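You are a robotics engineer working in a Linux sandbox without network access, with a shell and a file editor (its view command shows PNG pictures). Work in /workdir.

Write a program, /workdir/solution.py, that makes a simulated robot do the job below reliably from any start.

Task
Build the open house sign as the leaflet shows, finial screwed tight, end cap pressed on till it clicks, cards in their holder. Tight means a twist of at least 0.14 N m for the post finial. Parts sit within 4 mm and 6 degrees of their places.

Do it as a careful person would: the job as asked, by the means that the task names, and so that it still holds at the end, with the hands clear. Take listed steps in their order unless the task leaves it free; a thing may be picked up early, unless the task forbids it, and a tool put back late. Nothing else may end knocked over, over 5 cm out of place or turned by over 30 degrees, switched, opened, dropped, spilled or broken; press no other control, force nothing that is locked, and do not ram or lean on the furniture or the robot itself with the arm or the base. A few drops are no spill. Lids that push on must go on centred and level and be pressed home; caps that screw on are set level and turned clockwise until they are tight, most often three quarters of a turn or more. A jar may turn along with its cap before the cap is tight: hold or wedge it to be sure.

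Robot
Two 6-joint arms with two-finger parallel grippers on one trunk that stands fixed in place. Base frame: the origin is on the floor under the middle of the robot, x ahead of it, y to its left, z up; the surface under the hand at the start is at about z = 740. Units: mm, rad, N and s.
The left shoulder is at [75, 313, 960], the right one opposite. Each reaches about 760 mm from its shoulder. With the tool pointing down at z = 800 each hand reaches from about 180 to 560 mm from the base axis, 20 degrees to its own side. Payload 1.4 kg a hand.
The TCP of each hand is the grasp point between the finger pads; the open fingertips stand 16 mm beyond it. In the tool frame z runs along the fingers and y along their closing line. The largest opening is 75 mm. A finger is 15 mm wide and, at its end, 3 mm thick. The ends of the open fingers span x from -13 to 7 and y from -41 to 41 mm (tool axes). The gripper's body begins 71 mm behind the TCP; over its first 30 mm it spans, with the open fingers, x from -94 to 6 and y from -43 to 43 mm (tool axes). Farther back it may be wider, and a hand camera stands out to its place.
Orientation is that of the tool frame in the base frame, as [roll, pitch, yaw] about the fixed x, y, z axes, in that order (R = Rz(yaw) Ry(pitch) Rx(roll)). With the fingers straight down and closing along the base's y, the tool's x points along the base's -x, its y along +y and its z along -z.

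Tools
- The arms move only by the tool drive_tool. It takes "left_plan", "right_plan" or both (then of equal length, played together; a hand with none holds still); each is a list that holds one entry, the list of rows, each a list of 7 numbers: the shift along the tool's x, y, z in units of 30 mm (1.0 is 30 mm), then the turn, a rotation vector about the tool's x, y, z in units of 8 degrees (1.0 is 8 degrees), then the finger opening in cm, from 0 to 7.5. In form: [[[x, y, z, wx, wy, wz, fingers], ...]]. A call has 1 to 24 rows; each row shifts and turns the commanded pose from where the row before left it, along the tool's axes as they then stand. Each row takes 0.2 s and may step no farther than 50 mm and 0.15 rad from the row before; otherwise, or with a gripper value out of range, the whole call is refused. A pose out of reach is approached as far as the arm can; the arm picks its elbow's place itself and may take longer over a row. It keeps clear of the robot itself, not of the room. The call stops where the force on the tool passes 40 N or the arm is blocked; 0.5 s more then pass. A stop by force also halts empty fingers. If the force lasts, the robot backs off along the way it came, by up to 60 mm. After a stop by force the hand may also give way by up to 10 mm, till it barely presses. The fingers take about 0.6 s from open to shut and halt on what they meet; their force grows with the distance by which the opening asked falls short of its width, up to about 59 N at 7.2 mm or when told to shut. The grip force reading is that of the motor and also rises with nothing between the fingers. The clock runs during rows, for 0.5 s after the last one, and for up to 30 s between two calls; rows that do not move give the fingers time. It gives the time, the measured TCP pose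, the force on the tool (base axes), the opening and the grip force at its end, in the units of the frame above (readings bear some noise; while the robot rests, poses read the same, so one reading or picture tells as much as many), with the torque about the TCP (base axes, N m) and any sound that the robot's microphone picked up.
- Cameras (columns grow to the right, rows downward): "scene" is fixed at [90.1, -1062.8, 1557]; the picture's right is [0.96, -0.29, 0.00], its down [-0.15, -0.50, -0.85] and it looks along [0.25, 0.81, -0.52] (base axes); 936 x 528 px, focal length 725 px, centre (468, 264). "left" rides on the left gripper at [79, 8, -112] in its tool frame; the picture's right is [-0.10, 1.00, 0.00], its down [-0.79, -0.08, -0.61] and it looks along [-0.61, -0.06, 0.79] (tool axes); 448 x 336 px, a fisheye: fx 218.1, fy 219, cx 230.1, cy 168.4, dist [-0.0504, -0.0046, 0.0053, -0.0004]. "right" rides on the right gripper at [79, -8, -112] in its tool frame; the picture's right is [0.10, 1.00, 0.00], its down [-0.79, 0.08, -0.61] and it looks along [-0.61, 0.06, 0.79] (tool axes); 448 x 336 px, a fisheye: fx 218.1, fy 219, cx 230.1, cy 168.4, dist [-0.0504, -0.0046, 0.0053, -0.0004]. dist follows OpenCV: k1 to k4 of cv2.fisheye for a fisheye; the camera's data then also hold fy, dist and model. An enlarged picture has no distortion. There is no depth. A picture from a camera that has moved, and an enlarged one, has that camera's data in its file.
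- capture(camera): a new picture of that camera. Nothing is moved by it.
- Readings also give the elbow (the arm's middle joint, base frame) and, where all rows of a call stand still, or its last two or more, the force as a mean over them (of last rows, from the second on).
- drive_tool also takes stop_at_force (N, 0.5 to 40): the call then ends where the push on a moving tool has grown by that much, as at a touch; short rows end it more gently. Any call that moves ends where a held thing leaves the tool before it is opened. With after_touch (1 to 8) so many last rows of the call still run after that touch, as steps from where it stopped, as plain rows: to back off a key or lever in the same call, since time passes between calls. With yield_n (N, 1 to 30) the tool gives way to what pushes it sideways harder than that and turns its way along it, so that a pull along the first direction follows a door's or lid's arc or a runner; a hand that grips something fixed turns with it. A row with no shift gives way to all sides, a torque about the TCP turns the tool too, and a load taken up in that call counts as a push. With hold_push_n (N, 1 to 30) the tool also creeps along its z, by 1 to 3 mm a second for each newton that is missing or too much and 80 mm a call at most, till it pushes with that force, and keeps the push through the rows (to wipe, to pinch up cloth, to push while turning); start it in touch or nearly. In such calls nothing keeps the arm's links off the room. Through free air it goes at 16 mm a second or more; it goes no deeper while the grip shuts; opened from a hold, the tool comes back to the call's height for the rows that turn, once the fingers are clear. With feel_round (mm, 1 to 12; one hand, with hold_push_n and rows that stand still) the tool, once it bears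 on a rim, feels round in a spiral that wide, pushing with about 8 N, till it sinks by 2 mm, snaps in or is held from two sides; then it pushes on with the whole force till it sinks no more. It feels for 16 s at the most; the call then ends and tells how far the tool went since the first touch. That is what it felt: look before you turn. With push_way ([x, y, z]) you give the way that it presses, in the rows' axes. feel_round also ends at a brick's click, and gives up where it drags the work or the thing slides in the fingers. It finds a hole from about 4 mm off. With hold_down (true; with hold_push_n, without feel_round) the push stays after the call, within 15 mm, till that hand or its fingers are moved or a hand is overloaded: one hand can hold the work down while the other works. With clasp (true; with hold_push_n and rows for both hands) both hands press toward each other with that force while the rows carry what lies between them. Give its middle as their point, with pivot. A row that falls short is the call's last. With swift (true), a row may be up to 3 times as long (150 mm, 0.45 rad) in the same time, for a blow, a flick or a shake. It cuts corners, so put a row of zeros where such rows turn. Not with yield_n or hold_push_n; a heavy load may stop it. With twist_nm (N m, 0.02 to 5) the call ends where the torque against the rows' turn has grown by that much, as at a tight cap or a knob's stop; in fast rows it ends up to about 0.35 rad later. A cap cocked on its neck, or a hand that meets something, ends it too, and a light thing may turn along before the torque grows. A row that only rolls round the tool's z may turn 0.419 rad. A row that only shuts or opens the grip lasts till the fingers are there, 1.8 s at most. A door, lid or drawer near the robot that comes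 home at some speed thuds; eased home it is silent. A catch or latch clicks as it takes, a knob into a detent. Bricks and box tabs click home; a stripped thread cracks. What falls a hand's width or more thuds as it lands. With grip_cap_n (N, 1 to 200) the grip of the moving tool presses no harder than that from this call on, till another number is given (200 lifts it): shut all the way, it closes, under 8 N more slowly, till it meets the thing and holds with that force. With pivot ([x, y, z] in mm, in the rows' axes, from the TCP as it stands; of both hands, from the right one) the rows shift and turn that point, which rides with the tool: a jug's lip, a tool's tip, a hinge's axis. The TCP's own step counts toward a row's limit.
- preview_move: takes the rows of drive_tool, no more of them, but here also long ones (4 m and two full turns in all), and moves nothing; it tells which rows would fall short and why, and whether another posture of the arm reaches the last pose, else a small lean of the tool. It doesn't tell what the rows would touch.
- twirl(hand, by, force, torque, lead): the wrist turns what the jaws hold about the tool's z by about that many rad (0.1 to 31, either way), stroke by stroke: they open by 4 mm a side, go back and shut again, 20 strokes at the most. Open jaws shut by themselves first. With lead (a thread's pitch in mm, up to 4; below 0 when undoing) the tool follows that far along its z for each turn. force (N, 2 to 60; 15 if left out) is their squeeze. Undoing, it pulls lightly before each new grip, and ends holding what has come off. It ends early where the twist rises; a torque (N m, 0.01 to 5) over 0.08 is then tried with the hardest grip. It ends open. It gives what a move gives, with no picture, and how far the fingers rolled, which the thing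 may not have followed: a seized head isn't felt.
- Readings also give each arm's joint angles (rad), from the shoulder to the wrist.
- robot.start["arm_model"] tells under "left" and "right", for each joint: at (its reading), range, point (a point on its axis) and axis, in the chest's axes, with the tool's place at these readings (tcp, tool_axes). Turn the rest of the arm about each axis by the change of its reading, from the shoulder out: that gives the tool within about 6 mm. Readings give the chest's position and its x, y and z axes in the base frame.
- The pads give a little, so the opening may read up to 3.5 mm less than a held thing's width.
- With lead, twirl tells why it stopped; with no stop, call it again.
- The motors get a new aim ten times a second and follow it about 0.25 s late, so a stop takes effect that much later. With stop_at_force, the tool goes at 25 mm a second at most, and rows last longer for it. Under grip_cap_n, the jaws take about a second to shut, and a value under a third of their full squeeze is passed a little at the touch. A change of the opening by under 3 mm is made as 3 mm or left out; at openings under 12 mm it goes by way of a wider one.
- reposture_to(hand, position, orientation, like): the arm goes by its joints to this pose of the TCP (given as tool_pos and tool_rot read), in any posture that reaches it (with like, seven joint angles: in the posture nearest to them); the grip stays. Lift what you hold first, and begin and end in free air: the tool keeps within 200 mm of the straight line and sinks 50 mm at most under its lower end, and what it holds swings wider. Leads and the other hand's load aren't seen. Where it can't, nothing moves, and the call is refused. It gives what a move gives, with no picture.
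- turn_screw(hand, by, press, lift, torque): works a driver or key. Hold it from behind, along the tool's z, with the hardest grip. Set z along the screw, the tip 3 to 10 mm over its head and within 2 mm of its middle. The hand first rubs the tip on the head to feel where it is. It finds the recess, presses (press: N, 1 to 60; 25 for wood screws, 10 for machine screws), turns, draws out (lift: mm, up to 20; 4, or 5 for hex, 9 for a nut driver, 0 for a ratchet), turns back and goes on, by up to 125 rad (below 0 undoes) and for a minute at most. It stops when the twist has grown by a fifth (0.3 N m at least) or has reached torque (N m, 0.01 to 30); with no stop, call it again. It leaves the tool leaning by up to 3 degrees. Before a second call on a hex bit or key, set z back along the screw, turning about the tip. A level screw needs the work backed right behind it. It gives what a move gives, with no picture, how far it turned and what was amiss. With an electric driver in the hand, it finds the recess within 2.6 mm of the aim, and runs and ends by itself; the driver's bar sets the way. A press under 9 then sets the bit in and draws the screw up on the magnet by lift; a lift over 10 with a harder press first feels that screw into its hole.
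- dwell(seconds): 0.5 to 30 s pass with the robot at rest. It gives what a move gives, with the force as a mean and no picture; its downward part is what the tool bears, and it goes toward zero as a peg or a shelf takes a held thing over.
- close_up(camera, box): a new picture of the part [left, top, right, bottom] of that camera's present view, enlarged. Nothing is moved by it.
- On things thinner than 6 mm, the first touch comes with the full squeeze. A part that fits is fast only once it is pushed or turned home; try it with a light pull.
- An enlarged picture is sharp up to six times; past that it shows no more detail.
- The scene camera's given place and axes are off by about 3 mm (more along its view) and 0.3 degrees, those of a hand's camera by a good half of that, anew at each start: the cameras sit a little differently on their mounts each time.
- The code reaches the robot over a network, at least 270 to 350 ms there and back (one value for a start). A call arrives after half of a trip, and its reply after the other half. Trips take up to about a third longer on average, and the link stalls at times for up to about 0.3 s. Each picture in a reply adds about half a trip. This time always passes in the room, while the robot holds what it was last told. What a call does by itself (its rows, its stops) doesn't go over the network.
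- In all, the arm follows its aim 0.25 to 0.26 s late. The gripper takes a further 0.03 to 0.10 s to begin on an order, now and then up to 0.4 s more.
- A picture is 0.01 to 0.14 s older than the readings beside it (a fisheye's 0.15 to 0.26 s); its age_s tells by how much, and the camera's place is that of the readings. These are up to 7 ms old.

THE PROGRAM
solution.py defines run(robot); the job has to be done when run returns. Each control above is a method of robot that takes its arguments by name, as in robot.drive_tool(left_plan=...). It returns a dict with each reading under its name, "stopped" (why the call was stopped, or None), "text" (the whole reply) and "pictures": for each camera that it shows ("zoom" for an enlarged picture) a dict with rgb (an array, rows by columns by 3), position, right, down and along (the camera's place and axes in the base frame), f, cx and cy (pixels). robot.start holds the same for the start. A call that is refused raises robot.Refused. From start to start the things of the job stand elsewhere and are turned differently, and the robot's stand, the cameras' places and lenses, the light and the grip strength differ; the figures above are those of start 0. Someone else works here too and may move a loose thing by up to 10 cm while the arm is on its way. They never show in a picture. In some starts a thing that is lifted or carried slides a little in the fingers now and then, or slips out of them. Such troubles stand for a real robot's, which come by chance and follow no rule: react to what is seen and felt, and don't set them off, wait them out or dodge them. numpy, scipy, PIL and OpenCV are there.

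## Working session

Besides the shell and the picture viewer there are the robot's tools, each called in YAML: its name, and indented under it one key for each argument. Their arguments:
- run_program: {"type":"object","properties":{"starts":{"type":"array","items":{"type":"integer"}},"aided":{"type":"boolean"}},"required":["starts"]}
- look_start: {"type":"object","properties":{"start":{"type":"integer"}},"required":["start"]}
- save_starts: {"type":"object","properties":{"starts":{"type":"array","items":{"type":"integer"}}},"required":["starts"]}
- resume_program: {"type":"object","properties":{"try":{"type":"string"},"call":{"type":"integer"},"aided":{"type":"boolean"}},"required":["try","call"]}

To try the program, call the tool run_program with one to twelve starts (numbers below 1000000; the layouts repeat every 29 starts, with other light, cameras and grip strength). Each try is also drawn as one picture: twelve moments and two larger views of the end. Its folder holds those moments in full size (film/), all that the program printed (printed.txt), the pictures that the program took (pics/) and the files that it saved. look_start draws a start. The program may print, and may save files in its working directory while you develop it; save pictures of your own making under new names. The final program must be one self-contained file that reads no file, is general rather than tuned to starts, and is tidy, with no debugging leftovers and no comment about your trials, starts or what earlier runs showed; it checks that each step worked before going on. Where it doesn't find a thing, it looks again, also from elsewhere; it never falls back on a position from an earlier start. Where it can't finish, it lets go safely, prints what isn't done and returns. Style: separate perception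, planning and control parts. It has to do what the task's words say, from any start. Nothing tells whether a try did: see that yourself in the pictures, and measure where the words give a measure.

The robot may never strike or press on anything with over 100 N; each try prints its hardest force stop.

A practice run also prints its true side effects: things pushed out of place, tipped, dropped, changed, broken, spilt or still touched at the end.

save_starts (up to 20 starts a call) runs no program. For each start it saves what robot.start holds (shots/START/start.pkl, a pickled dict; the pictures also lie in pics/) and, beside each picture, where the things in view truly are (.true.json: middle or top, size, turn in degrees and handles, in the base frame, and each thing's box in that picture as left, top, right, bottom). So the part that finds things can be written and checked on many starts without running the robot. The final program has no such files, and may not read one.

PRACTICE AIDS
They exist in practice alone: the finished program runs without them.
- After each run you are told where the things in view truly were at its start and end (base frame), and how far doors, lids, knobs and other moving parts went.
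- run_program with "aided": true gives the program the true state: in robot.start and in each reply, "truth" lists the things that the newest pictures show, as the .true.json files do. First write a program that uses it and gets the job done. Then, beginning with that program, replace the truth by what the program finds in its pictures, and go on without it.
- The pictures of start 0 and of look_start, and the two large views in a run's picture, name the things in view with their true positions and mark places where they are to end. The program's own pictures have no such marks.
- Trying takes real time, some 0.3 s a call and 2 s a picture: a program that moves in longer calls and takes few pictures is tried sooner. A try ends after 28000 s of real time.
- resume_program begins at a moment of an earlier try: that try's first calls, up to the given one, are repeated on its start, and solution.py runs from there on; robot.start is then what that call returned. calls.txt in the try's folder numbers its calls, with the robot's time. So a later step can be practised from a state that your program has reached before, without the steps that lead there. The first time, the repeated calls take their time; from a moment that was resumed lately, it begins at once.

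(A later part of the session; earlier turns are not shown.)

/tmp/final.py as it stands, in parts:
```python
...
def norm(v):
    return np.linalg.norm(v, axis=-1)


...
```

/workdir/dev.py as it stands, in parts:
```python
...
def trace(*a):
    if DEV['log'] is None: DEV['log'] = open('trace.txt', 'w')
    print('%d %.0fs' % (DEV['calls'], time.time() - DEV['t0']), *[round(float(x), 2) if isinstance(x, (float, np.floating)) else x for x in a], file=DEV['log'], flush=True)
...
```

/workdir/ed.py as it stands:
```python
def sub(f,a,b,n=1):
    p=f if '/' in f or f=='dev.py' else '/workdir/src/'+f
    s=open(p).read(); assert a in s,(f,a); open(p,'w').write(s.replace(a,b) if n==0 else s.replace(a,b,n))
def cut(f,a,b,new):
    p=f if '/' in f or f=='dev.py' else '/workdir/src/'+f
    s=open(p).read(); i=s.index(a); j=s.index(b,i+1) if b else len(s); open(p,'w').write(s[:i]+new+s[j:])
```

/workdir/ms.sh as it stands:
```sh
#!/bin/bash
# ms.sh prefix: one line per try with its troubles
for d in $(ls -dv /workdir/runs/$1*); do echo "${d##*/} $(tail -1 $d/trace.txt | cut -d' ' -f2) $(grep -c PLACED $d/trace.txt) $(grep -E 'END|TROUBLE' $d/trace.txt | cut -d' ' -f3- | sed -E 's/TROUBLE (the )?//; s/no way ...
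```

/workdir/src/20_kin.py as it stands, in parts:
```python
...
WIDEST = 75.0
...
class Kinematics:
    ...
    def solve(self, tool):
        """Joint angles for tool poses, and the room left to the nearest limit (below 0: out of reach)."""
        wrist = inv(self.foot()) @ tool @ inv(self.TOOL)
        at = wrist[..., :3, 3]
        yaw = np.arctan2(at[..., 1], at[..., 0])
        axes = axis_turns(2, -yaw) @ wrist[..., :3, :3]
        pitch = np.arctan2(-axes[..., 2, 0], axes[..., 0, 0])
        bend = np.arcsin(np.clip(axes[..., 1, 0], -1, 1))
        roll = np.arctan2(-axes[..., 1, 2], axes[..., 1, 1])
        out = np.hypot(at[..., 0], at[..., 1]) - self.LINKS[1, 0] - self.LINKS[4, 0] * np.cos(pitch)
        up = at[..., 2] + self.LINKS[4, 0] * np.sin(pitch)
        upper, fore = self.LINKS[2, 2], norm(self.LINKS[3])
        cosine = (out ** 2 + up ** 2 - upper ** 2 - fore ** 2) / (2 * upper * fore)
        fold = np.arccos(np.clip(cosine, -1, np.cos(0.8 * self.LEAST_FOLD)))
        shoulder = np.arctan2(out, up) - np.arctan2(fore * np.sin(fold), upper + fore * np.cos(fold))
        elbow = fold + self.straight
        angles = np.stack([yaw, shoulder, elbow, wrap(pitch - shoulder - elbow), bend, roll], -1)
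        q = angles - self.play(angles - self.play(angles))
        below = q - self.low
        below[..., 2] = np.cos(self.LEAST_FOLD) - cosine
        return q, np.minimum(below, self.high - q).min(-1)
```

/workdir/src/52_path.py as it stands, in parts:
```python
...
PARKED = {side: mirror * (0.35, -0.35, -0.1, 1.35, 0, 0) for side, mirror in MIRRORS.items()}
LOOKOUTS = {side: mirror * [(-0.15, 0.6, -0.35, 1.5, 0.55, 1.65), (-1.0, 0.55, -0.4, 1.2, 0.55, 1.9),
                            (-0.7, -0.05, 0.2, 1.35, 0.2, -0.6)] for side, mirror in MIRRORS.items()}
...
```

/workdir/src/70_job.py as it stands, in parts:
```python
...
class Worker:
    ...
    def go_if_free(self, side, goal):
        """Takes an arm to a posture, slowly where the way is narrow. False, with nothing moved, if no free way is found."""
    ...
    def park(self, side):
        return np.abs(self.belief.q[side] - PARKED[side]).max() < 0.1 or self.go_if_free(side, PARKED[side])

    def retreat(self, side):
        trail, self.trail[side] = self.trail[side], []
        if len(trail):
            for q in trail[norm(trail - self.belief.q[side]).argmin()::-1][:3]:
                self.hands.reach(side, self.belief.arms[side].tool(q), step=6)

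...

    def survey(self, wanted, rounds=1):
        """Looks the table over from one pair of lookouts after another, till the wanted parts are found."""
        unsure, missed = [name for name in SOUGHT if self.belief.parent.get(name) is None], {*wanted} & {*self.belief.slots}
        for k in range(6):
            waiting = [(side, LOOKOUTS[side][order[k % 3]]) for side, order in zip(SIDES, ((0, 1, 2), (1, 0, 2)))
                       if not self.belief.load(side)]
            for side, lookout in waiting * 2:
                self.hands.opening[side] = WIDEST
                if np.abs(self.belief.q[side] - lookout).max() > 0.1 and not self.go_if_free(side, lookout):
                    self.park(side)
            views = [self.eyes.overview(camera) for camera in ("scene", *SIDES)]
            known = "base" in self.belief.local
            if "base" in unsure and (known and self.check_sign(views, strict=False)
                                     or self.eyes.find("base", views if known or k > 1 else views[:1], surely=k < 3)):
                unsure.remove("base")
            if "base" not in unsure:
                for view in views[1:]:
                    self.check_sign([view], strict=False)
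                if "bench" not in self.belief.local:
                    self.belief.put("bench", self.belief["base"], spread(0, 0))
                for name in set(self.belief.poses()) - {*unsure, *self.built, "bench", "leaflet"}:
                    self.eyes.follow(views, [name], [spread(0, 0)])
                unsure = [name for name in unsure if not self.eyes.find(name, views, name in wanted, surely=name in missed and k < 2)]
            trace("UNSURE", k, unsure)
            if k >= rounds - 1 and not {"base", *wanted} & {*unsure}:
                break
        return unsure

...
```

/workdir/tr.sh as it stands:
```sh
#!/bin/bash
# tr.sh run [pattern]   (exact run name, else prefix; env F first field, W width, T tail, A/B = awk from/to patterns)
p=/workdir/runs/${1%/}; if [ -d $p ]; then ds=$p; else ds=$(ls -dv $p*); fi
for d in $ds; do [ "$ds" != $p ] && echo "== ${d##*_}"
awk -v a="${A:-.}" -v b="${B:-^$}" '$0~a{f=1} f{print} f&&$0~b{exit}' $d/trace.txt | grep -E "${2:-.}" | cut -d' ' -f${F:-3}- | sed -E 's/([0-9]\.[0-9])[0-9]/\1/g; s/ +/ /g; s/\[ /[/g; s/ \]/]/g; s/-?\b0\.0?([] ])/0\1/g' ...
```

```bash
cd /workdir && python3 - <<'E'
from ed import sub
sub('src/20_kin.py','''        below = q - self.low
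        below[..., 2] = np.cos(self.LEAST_FOLD) - cosine
        return q, np.minimum(below, self.high - q).min(-1)''','''        below, above = q - self.low, self.high - q
        below[..., 2] = np.cos(self.LEAST_FOLD) - cosine
        above[..., 3] = self.high[3] - np.maximum(q, angles)[..., 3]  # the wrist meets its stop by its true angle
        return q, np.minimum(below, above).min(-1)''')
sub('src/52_path.py','(-0.15, 0.6, -0.35, 1.5, 0.55, 1.65)','(-0.15, 0.52, -0.22, 1.38, 0.55, 1.65)')
sub('src/70_job.py','''            for q in trail[norm(trail - self.belief.q[side]).argmin()::-1][:3]:''','''            for q in trail[norm(trail - self.belief.q[side]).argsort()[:2].min()::-1][:3]:''')
sub('src/70_job.py','''                self.hands.opening[side] = WIDEST
                if np.abs(self.belief.q[side] - lookout).max() > 0.1 and not self.go_if_free(side, lookout):
                    self.park(side)
            views''','''                self.go_to_lookout(side, lookout)
            views''')
sub('src/70_job.py','''    def survey(self, wanted, rounds=1):''','''    def go_to_lookout(self, side, lookout):
        """A hand that is held back on its way draws back a little and looks from there."""
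        self.hands.opening[side] = WIDEST
        try:
            if np.abs(self.belief.q[side] - lookout).max() > 0.1 and not self.go_if_free(side, lookout):
                self.park(side)
        except Trouble as trouble:
            trace("TROUBLE", "at a lookout", trouble)
            print(f"On the way to look round: {trouble}.")
            self.retreat(side)

    def survey(self, wanted, rounds=1):''')
E
PARTS="" timeout 560 ./mocks.sh 15 25; W=330 ./ms.sh mock15;  W=330 ./ms.sh mock25; cat mocks.sh
```

```text
mock15 118s 10 END undone [] true |
mock25 119s 10 END undone [] true |
#!/bin/bash
# mocks.sh layouts...   (uses a private copy of the build)
cd /workdir; mkdir -p /tmp/mk; { cat src/*.py dev.py; echo "CP=None;TODO=STEPS;ATTEMPTS=${AT:-2}"; cat exp/r1.py; } > /tmp/mk/solution.py
printf '%s\n' "$@" | OMP_NUM_THREADS=1 OPENBLAS_NUM_THREADS=1 SOL=/tmp/mk xargs -P2 -I{} sh -c "python3 exp/mock.py {} $PARTS > /tmp/mk/{}.log 2>&1"
```

```bash
cd /workdir && W=150 H=70 ./tr.sh 058_start257 "MOVE|TROUBLE|WHERE|PLACED|BASE|SURVEYED"
```

```text
SURVEYED ['base 5mm 0deg', 'bench', 'rack 7mm 0deg', 'panel 6mm 0deg', 'rider 6mm 0deg', 'leaflet 1mm 1deg', 'holder 4mm 0deg', 'arm 4mm 0deg', 'post 
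BASE [0 0 0]
MOVE post take right 2.4 2.0 
MOVE post place right 0.3 inf 
PLACED post -0.4 0.6 0.5
MOVE arm take right 2.5 1.8 
MOVE arm place right 0.7 inf 
PLACED arm -0.1 1.7 1.2
MOVE peg take left 9.6 8.1 
TROUBLE the fingers shut to 0 mm on the peg
WHERE install make_move take close_on
MOVE peg sidestep None 5.2 inf 2.0 
MOVE finial take right 12.3 1.4 staging
MOVE finial set down right 10.8 inf staging
MOVE peg take right 17.2 4.6 
MOVE peg set down right 11.4 inf 
MOVE peg take left 5.4 3.7 
MOVE peg place left 0.5 inf 
PLACED peg -0.5 0.4 0.6
TROUBLE the base hasn't gone where it should
WHERE slide_back slide_base
MOVE panel take left 12.0 0.1 
MOVE panel hand over left 11.8 inf 
MOVE panel place right 5.1 inf 
PLACED panel -0.8 1.5 0.9
MOVE cap take right 9.4 4.9 
MOVE cap place right 4.2 inf 
PLACED cap 0 0 0.3
MOVE panel reseat right 2.4 -3.9 0.3 0.4
PLACED panel 0 0.6 0.2
MOVE rider take right 6.2 4.9 
MOVE rider place right 1.5 inf 
PLACED rider 0 0.6 0.2
MOVE finial take right 4.6 3.4 
MOVE finial place right 1.4 inf 
TROUBLE the finial doesn't go in
WHERE install make_move place enter
MOVE finial take right 2.0 2.0 
MOVE finial place right 0 inf 
PLACED finial 5.7 0 0.2
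PLACED finial 5.8 0 0.2
MOVE holder take right 9.9 5.8 
MOVE holder place right 3.9 inf 
PLACED holder 0 0.5 0.1
MOVE cards take left 17.4 4.5 
MOVE cards set down left 12.8 inf 
MOVE cards take right 7.1 0.9 
MOVE cards place right 6.3 inf 
PLACED cards 0.3 0.2 0.7
```

```bash
cd /workdir && A="MOVE peg take left" B="TROUBLE" F=1 W=170 ./tr.sh 058_start257; A="MOVE peg take" B="TROUBLE" F=1 W=170 ./tr.sh 057_start228; for d in runs/05[0-7]_*; do n=${d##*start}; if [ $((n%29)) = 25 ]; then echo $d; W=100 H=8 ./tr.sh ${d##*/} "MOVE peg|TROUBLE"; fi; done 2>/dev/null
```

```text
166 662s MOVE peg take left 9.6 8.1 
170 682s fit#75 base++ n99 f32 w27 moved 8.8mm 0.7deg
170 682s fit#76 peg n116 f72 w49 moved 9.3mm 0.7deg
171 683s steer -30.0 [1.6 -0.5 2.4] [0 -0.3 0]
172 684s steer -30.0 [-0.6 0.5 -0.9] [0.1 0.2 0.1]
173 685s steer -16 [-2.2 0.1 -1.8] [0 0.1 -0.2]
174 685s steer -6 [-0.7 -0.6 0.8] [0 -0.1 -0.2]
176 688s fit#77 base++ n126 f32 w25 moved 6.0mm 0.3deg
176 688s fit#78 peg n0 f0 w0 moved 0.0mm 0.0deg
177 690s fit#79 peg n60 f45 w21 moved 2.7mm 0.1deg
178 691s steer 0 [-1.3 0.5 -1.6] [0 0.1 -0.1]
179 692s steer 0 [0.3 -0.8 0.4] [0 -0.1 -0.1]
180 692s gap 0 16.0
180 692s TROUBLE the fingers shut to 0 mm on the peg
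198 729s MOVE peg take left 7.4 5.9 
202 746s fit#98 base++ n98 f42 w28 moved 5.9mm 0.8deg
202 746s fit#99 peg n119 f73 w49 moved 2.5mm 0.5deg
203 748s steer -30.0 [0.3 1.1 1.8] [0 0 0.2]
204 748s steer -16 [-3.1 -1.0 -0.6] [0 0.5 0]
205 749s steer -6 [1.2 -0.5 0.3] [-0.2 0 0]
207 752s fit#100 base++ n130 f50 w31 moved 6.7mm 0.2deg
207 752s fit#101 peg n0 f0 w0 moved 0.0mm 0.0deg
208 754s fit#102 peg n70 f53 w41 moved 0.6mm 0.0deg
209 755s steer 0 [2.0 -0.9 0.1] [-0.2 -0.1 0]
210 755s steer 0 [-5.5 2.1 -8.7] [0.6 1.6 0]
211 757s steer 0 [-3.5 0.5 -5.6] [0.5 1.0 0]
212 758s gap 0 16.0
212 758s TROUBLE the fingers shut to 0 mm on the peg
runs/057_start228
MOVE peg take left 7.4 5.9 
TROUBLE the fingers shut to 0 mm on the peg
MOVE peg sidestep None 5.2 inf 2.0 
MOVE peg take right 17.8 4.9 
MOVE peg set down right 11.6 inf 
MOVE peg take left 5.2 4.1 
MOVE peg place left 0.8 inf 
TROUBLE the sign isn't where it was
```

```bash
cd /workdir && python3 - <<'E'
import cv2, numpy as np
ims=[cv2.imread(f'runs/058_start257/f{n:03d}.jpg') for n in (75,76,77,78,79)]
ims=[i for i in ims if i is not None]
print([i.shape for i in ims])
W=max(i.shape[1] for i in ims)
ims=[np.pad(i,((0,0),(0,W-i.shape[1]),(0,0))) for i in ims]
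if len(ims)%2: ims.append(ims[0]*0)
cv2.imwrite('v/a.png',cv2.resize(np.vstack([np.hstack(ims[k:k+2]) for k in range(0,len(ims),2)]),None,fx=.75,fy=.75,interpolation=cv2.INTER_AREA))
E
cat src/38_eyes.py
```

```text
[(448, 896, 3), (448, 896, 3), (448, 896, 3), (448, 896, 3), (448, 448, 3)]
# ======================================================================================
# Perception: taking pictures and following parts in them
# ======================================================================================

class Eyes:
    WELL_SEEN, RECOGNISED, SEEN = 0.55, 0.46, 0.36  # merits of a sighting

    def __init__(self, robot, belief):
        self.robot, self.belief = robot, belief
        self.lenses = {camera: Picture(robot.start["pictures"][camera]) for camera in (*SIDES, "scene")}
        self.tones = {camera: [lens.table_tone] for camera, lens in self.lenses.items()}
        self.proof = dict.fromkeys(PARTS, 0.0)  # how clearly a part's marks have borne out its pose since it was found

    def view_of(self, camera, picture):
        back = inv(self.belief[f"{camera} camera"])
        robot = [(shape, back @ frame) for side in SIDES for shape, frame in self.belief.bodies(side, side != camera)]
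        return View(picture, f"{camera} camera", robot)

    def overview(self, camera):
        """A whole picture of the table, from which the camera's colour cast is learnt unless a held part fills it."""
        if self.belief.load(camera):
            return self.whole(camera)
        picture = Picture(self.robot.capture(camera=camera)["pictures"][camera])
        self.tones[camera].append(picture.table_tone)
        return self.view_of(camera, picture)

    def whole(self, camera):
        data = self.robot.capture(camera=camera)["pictures"][camera]
        return self.view_of(camera, Picture(data, np.median(self.tones[camera], 0)))

    def close(self, camera, centre, radius):
        """A list with an enlarged view of a ball in the room; it is empty if the camera looks elsewhere."""
        lens, seen = self.lenses[camera], apply(inv(self.belief[f"{camera} camera"]), centre)
        if seen[2] < 20 or not lens.shows(lens.project(seen)):
            return []
        widest = (lens.size if lens.bulge is None else lens.size[[1, 1]]) / 2 - 0.01
        half = widest * np.clip(radius / norm(seen) * lens.focal[1] / widest[1], 1 / 6, 0.7)
        middle = np.clip(lens.project(seen), half + 0.005, lens.size - half - 0.005)
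        data = self.robot.close_up(camera=camera, box=np.r_[middle - half, middle + half].tolist())["pictures"]["zoom"]
        return [self.view_of(camera, Picture(data, np.median(self.tones[camera], 0)))]

    def in_sight(self, camera, spots, *left_out):
        """The share of spots that nothing hides from a camera."""
        view = self.view_of(camera, self.lenses[camera])
        seen = apply(inv(self.belief[view.camera]), spots)
        free = cast(view.things(self.belief, self.belief.poses(), *left_out), unit(seen))[0] > norm(seen)
        return np.mean(free & view.picture.shows(view.picture.project(seen)) & (seen[:, 2] > 0))

    def best_fit(self, views, names, doubts, belief=None):
        """Fits parts to views, allowing the first of them ever more of a move."""
        best = None
        for doubt in doubts:
            trial = (belief or self.belief).corrected()
            trial.loosen(names[0], doubt)
            sighting = fit(trial, views, names)
            if best is None or sighting.merit > best.merit + 0.04 + 6 / max(sighting.expected, 1):
                best = sighting
            if best.merit > self.WELL_SEEN or not best.merit:
                break
        trace_fit(self.belief, best, views, names)
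        return best

    def recalibrated(self, sighting, views, names):
        """A sighting, or a better one in which the flaws of an arm whose camera disagrees are found anew."""
        for side in SIDES:
            if sighting.found < 0.62 and sighting.expected > 150 and any(view.camera == f"{side} camera" for view in views):
                trial = sighting.belief.corrected()
                trial.doubt_arm(side, 0.6)
                other = fit(trial, views, names)
                gain = 0.04 if alike(other.belief[side], sighting.belief[side], 10, 6) else 0.15
                likely = alike(other.belief[side], sighting.belief[side], 22, 7)
                if likely and other.expected > 150 and other.found > max(sighting.found + gain, 0.38 + gain):
                    trace("RECAL", side, sighting.expected, sighting.found, other.found, difference(other.belief[side], sighting.belief[side]) / (1, 1, 1, DEG, DEG, DEG))
                    sighting = other
        return sighting

    def follow(self, views, names, doubts):
        """Corrects the belief by a sighting of parts. False if they aren't where they were, None if they are hidden."""
        best = self.best_fit(views, names, doubts)
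        if best.merit > self.SEEN:
            self.belief.adopt(best.belief)
        return bool(best.merit > self.SEEN) if best.merit else None

    def consider(self, views, name, at):
        """Moves a part to another pose on its parent, if views show it better there."""
        trial = self.belief.corrected()
        trial.local[name] = at
        if fit(trial, views, [name]).merit > fit(self.belief, views, [name]).merit:
            self.belief.adopt(trial)

    def shows_faintly(self, views, name, doubt):
        """Whether a part whose edges are dim from glare or shade has stayed; the belief is then corrected."""
        sighting = self.best_fit(views, [name], [doubt])
        if stayed := sighting.found > 0.2 and paint_share(sighting.belief, views, name) > 0.5 and sighting.weakest > 0.08:
            self.belief.adopt(sighting.belief)
        return bool(stayed)

    def near_pinch(self, name, at, views, slips):
        """The best sighting of a held part near a pose in the hand; slips are (mm, degrees) between the pads."""
        trial, back = self.belief.corrected(), adjoint(inv(at))
        trial.local[name] = at
        doubts = [spread((mm, min(mm / 3, 1), mm), np.minimum(degrees * np.array([0.3, 1, 0.3]), (3, 90, 3))) for mm, degrees in slips]
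        return self.best_fit(views, [name], [back @ doubt @ back.T for doubt in doubts], trial)

    def search_hand(self, name, views):
        """The best sighting of a held part that may have slid and turned far between the pads."""
        trial, side, body, guesses = self.belief.corrected(), self.belief.parent[name], Space([(PARTS[name].shape, pose())]), []
        pads = corners((-8, -0.4 * trial.gap[side], -12), (4, 0.4 * trial.gap[side], 12))
        for x, z, degrees in itertools.product(range(-28, 29, 14), range(-28, 29, 14), range(-90, 91, 15)):
            at = trial.local[name] = shifted(turned(self.belief.local[name], degrees * DEG * Y, (0, 0, 0)), np.array([x, 0, z]))
            if body.clearance(inv(at)[None], pads)[0] < 4 and body.of_hand(inv(at)[None], trial.gap[side] + 6)[0] > -6:
                guesses.append((paint_share(trial, views, name) - np.hypot(x, z) / 200 - abs(degrees) / 400, at))
        best = Sighting(trial)
        for _, at in sorted(guesses, key=lambda guess: -guess[0])[:24]:
            best = max(best, self.near_pinch(name, at, views, [(6, 7)]), key=lambda each: each.merit)
            if best.merit > self.RECOGNISED:
                break
        return best

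    def close_ups(self, name, at, count=2):
        """Enlarged views of a part at a pose, from the cameras that see it best."""
        shape, skin = PARTS[name].shape, apply(at, part_skin(name))
        middle = apply(at, shape.middle)
        merits = {camera: self.in_sight(camera, skin, name) - norm(self.belief[f"{camera} camera"][:3, 3] - middle) / 5000
                  for camera in self.lenses}
        return [view for camera in sorted(merits, key=merits.get)[-count:] if merits[camera] > 0.1
                for view in self.close(camera, middle, shape.radius + 25)]

    def try_guess(self, name, guess, views, raised):
        """The best sighting of a part near a guessed pose, which may be the wrong way round."""
        def sighting_near(at, angle):
            trial, at = self.belief.corrected(), turned(at, angle * Z, apply(at, part.shape.middle))
            trial.put(name, at, on_table(at, 3 + part.shape.radius / 25, min(400 / part.shape.radius, 12), tilt, part.shape.middle))
            for other in contents:
                trial.put(other, RACK_SLOTS[other], spread((1, 0.5, 0.2), (2, 0.2, 0.5)), name)
            return fit(trial, views, [name, *contents])

        part, on_axis = PARTS[name], abs(guess[2, 2]) > 0.99
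        contents = [other for other in RACK_SLOTS if name == "rack" and other not in self.belief.slots]
        views = views if name == "leaflet" else self.close_ups(name, guess)
        count = 1 if on_axis and (part.symmetry > 1 or part.footing) else 8 if part.round else 2
        tilt = 14 if raised else 2 if part.footing or (part.round and not on_axis) else 0.02 if name == "base" else 0.2
        best = max((sighting_near(guess, 2 * np.pi * k / count) for k in range(count)), key=lambda each: each.merit)
        if count == 2 and 0.25 < best.merit < 0.68:
            best = max(best, sighting_near(best.belief[name], np.pi), key=lambda each: each.merit)
        if name in MARKS and best.merit > self.SEEN:
            best = self.right_way_round(name, best.belief, views)
        if part.host and best.merit:
            best.painted = paint_share(best.belief, views, name)
        trace_fit(best.belief, best, views, [name])
        return best

    def try_slot(self, name):
        """The best sighting of a part in its slot of the rack. It may stick cocked, or the rack be the other way round."""
        slot, best, views = RACK_SLOTS[name], Sighting(self.belief), {}
        for turn, degrees in ((0, 0), (0, -7), (0, 7), (0, -14), (0, 14), (np.pi, 0)):
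            trial, rack = self.belief.corrected(), self.belief["rack"] @ pose(axes=rot(turn * Z))
            if turn:
                trial.put("rack", rack, on_table(rack, 2, 1))
            if turn not in views:
                views[turn] = self.close_ups(name, rack @ slot)
            at = turned(slot, degrees * DEG * Y, apply(slot, np.sign(degrees) * PARTS[name].shape.high[0] * X))
            trial.put(name, at, spread((1.5, 0.5, 2), (3, 3, 0.7)) if degrees else spread((1, 0.5, 0.5), (2, 0.5, 0.5)), "rack")
            sighting = fit(fit(trial, views[turn], ["rack", name]).belief, views[turn], [name])
            sighting.painted = paint_share(sighting.belief, views[turn], name)
            trace_fit(trial, sighting, views[turn], [name])
            if sighting.merit > best.merit + 0.04:
                best = sighting
            if best.merit > self.WELL_SEEN:
                break
        return best

    def right_way_round(self, name, belief, views):
        """The best sighting among poses with the same outline.

        A part that is new hasn't been turned over, and one that hasn't fallen is likely to have the same side up.
        """
        options, at = [], belief[name]
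        for twin in twins_of(name):
            up = (at @ twin)[2, :3]
            if name in self.belief.slots or up @ at[2, :3] > 0.9:
                trial = belief.corrected()
                trial.put(name, at @ twin, on_table(at @ twin, 1.5, 0.7, 1, PARTS[name].shape.middle))
                sighting = fit(trial, views, [name])
                bonus = 0.25 * mark_evidence(sighting.belief, views, name) + 0.03 * alike(twin, pose(), 1, 1)
                if name in self.belief.local:
                    bonus += 0.07 * (up @ self.belief[name][2, :3] > 0.9) + 0.05 * alike(at @ twin, self.belief[name], 150, 60)
                options.append((sighting.found + bonus, sighting))
        trace("twins", name, [f"{100 * each.found:.0f}{100 * (score - each.found):+.0f}" for score, each in options])
        return max(options, key=lambda option: option[0])[1]

    def is_misread(self, name, views):
        """Whether a part's marks show it to be another way round than believed; the belief is then put right."""
        belief = self.belief
        if not MARKS.get(name) or name in belief.parent.values():
            return False
        evidence = mark_evidence(belief, views, name)
        if max(mark_evidence(belief, views, name, twin) for twin in twins_of(name)) < evidence + 0.5 + 0.6 * self.proof[name]:
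            self.proof[name] = max(self.proof[name], evidence)
            return False
        other = self.right_way_round(name, belief, views)
        if is_same_place(name, other.belief[name], belief[name], 15, 20) or other.found < fit(belief, views, [name]).found - 0.05:
            return False
        other.belief.hang(name, belief.parent[name] if belief.parent[name] in SIDES else None)
        belief.adopt(other.belief)
        self.proof[name] = 0.0
        return True

    def guesses(self, name, scan, raised):
        """The poses at which a scan suggests that a part be tried."""
        belief, part = self.belief, PARTS[name]
        rests = part.rests if name in belief.slots else part.rests[:1]
        rated = sorted((guess for rest in rests for guess in scan.guesses(name, rest, raised, 4)), key=lambda guess: -guess[0])
        guesses = [at for merit, at in rated[:6] if merit > max(0.12, 0.6 * rated[0][0])]
        if raised:
            supports = Space([(PARTS[other].shape, belief[other]) for other in ("base", "rack") if other in belief.local])
            guesses = [at for at in guesses if supports.clearance(at[None], part_skin(name))[0] < 3]
            return guesses + (list(belief[part.host] @ cocked_poses(name)) if belief.hangs_on(part.host, "base") else [])
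        return guesses

    def find(self, name, overviews, missed=False, surely=False):
        """Looks for a part where it last was, then wherever whole pictures suggest. True if it is found.

        One that is missed may also lie on the base or the rack, lean against them, or be cocked in its seat.
        """
        belief, part = self.belief, PARTS[name]
        least, best = self.WELL_SEEN if surely else self.RECOGNISED if part.host else self.SEEN, Sighting(belief)
        if name in belief.local:
            best = self.best_fit(overviews + self.close_ups(name, belief[name]), [name], [on_table(belief[name], 1, 1)])
        if name in RACK_SLOTS and "rack" in belief.local and best.merit <= self.WELL_SEEN:
            best = max(best, self.try_slot(name), key=lambda each: each.merit)
        for raised in (0, 14) if missed and part.host and name in belief.slots else (0,):
            if best.merit > (self.WELL_SEEN if missed else least):
                break
            scan = Scan(belief, overviews, {other: at for other, at in belief.poses().items() if not belief.hangs_on(other, name)})
            for count, guess in enumerate(self.guesses(name, scan, raised), 1):
                best = max(best, self.try_guess(name, guess, overviews, raised), key=lambda each: each.merit)
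                if best.merit > self.WELL_SEEN and (name not in belief.slots or count >= len(part.rests)):
                    break
            trace("FIND", name, raised, best.merit, name in best.belief.local and off_truth(name, best.belief[name]))
        if best.merit > least:
            belief.adopt(best.belief)
            self.proof[name] = 0.0
            for other in RACK_SLOTS:
                if belief.hangs_on(other, "rack"):
                    belief.hang(other, None)
        return best.merit > least


def on_table(frame, mm, degrees, tilt=0.0, pivot=(0, 0, 0)):
    """The doubt of a pose that may slide on the table and turn about one of its points."""
    lever = adjoint(pose(pivot))
    return lever @ in_own_axes(frame, spread((mm, mm, tilt / 3), (tilt, tilt, degrees))) @ lever.T
```

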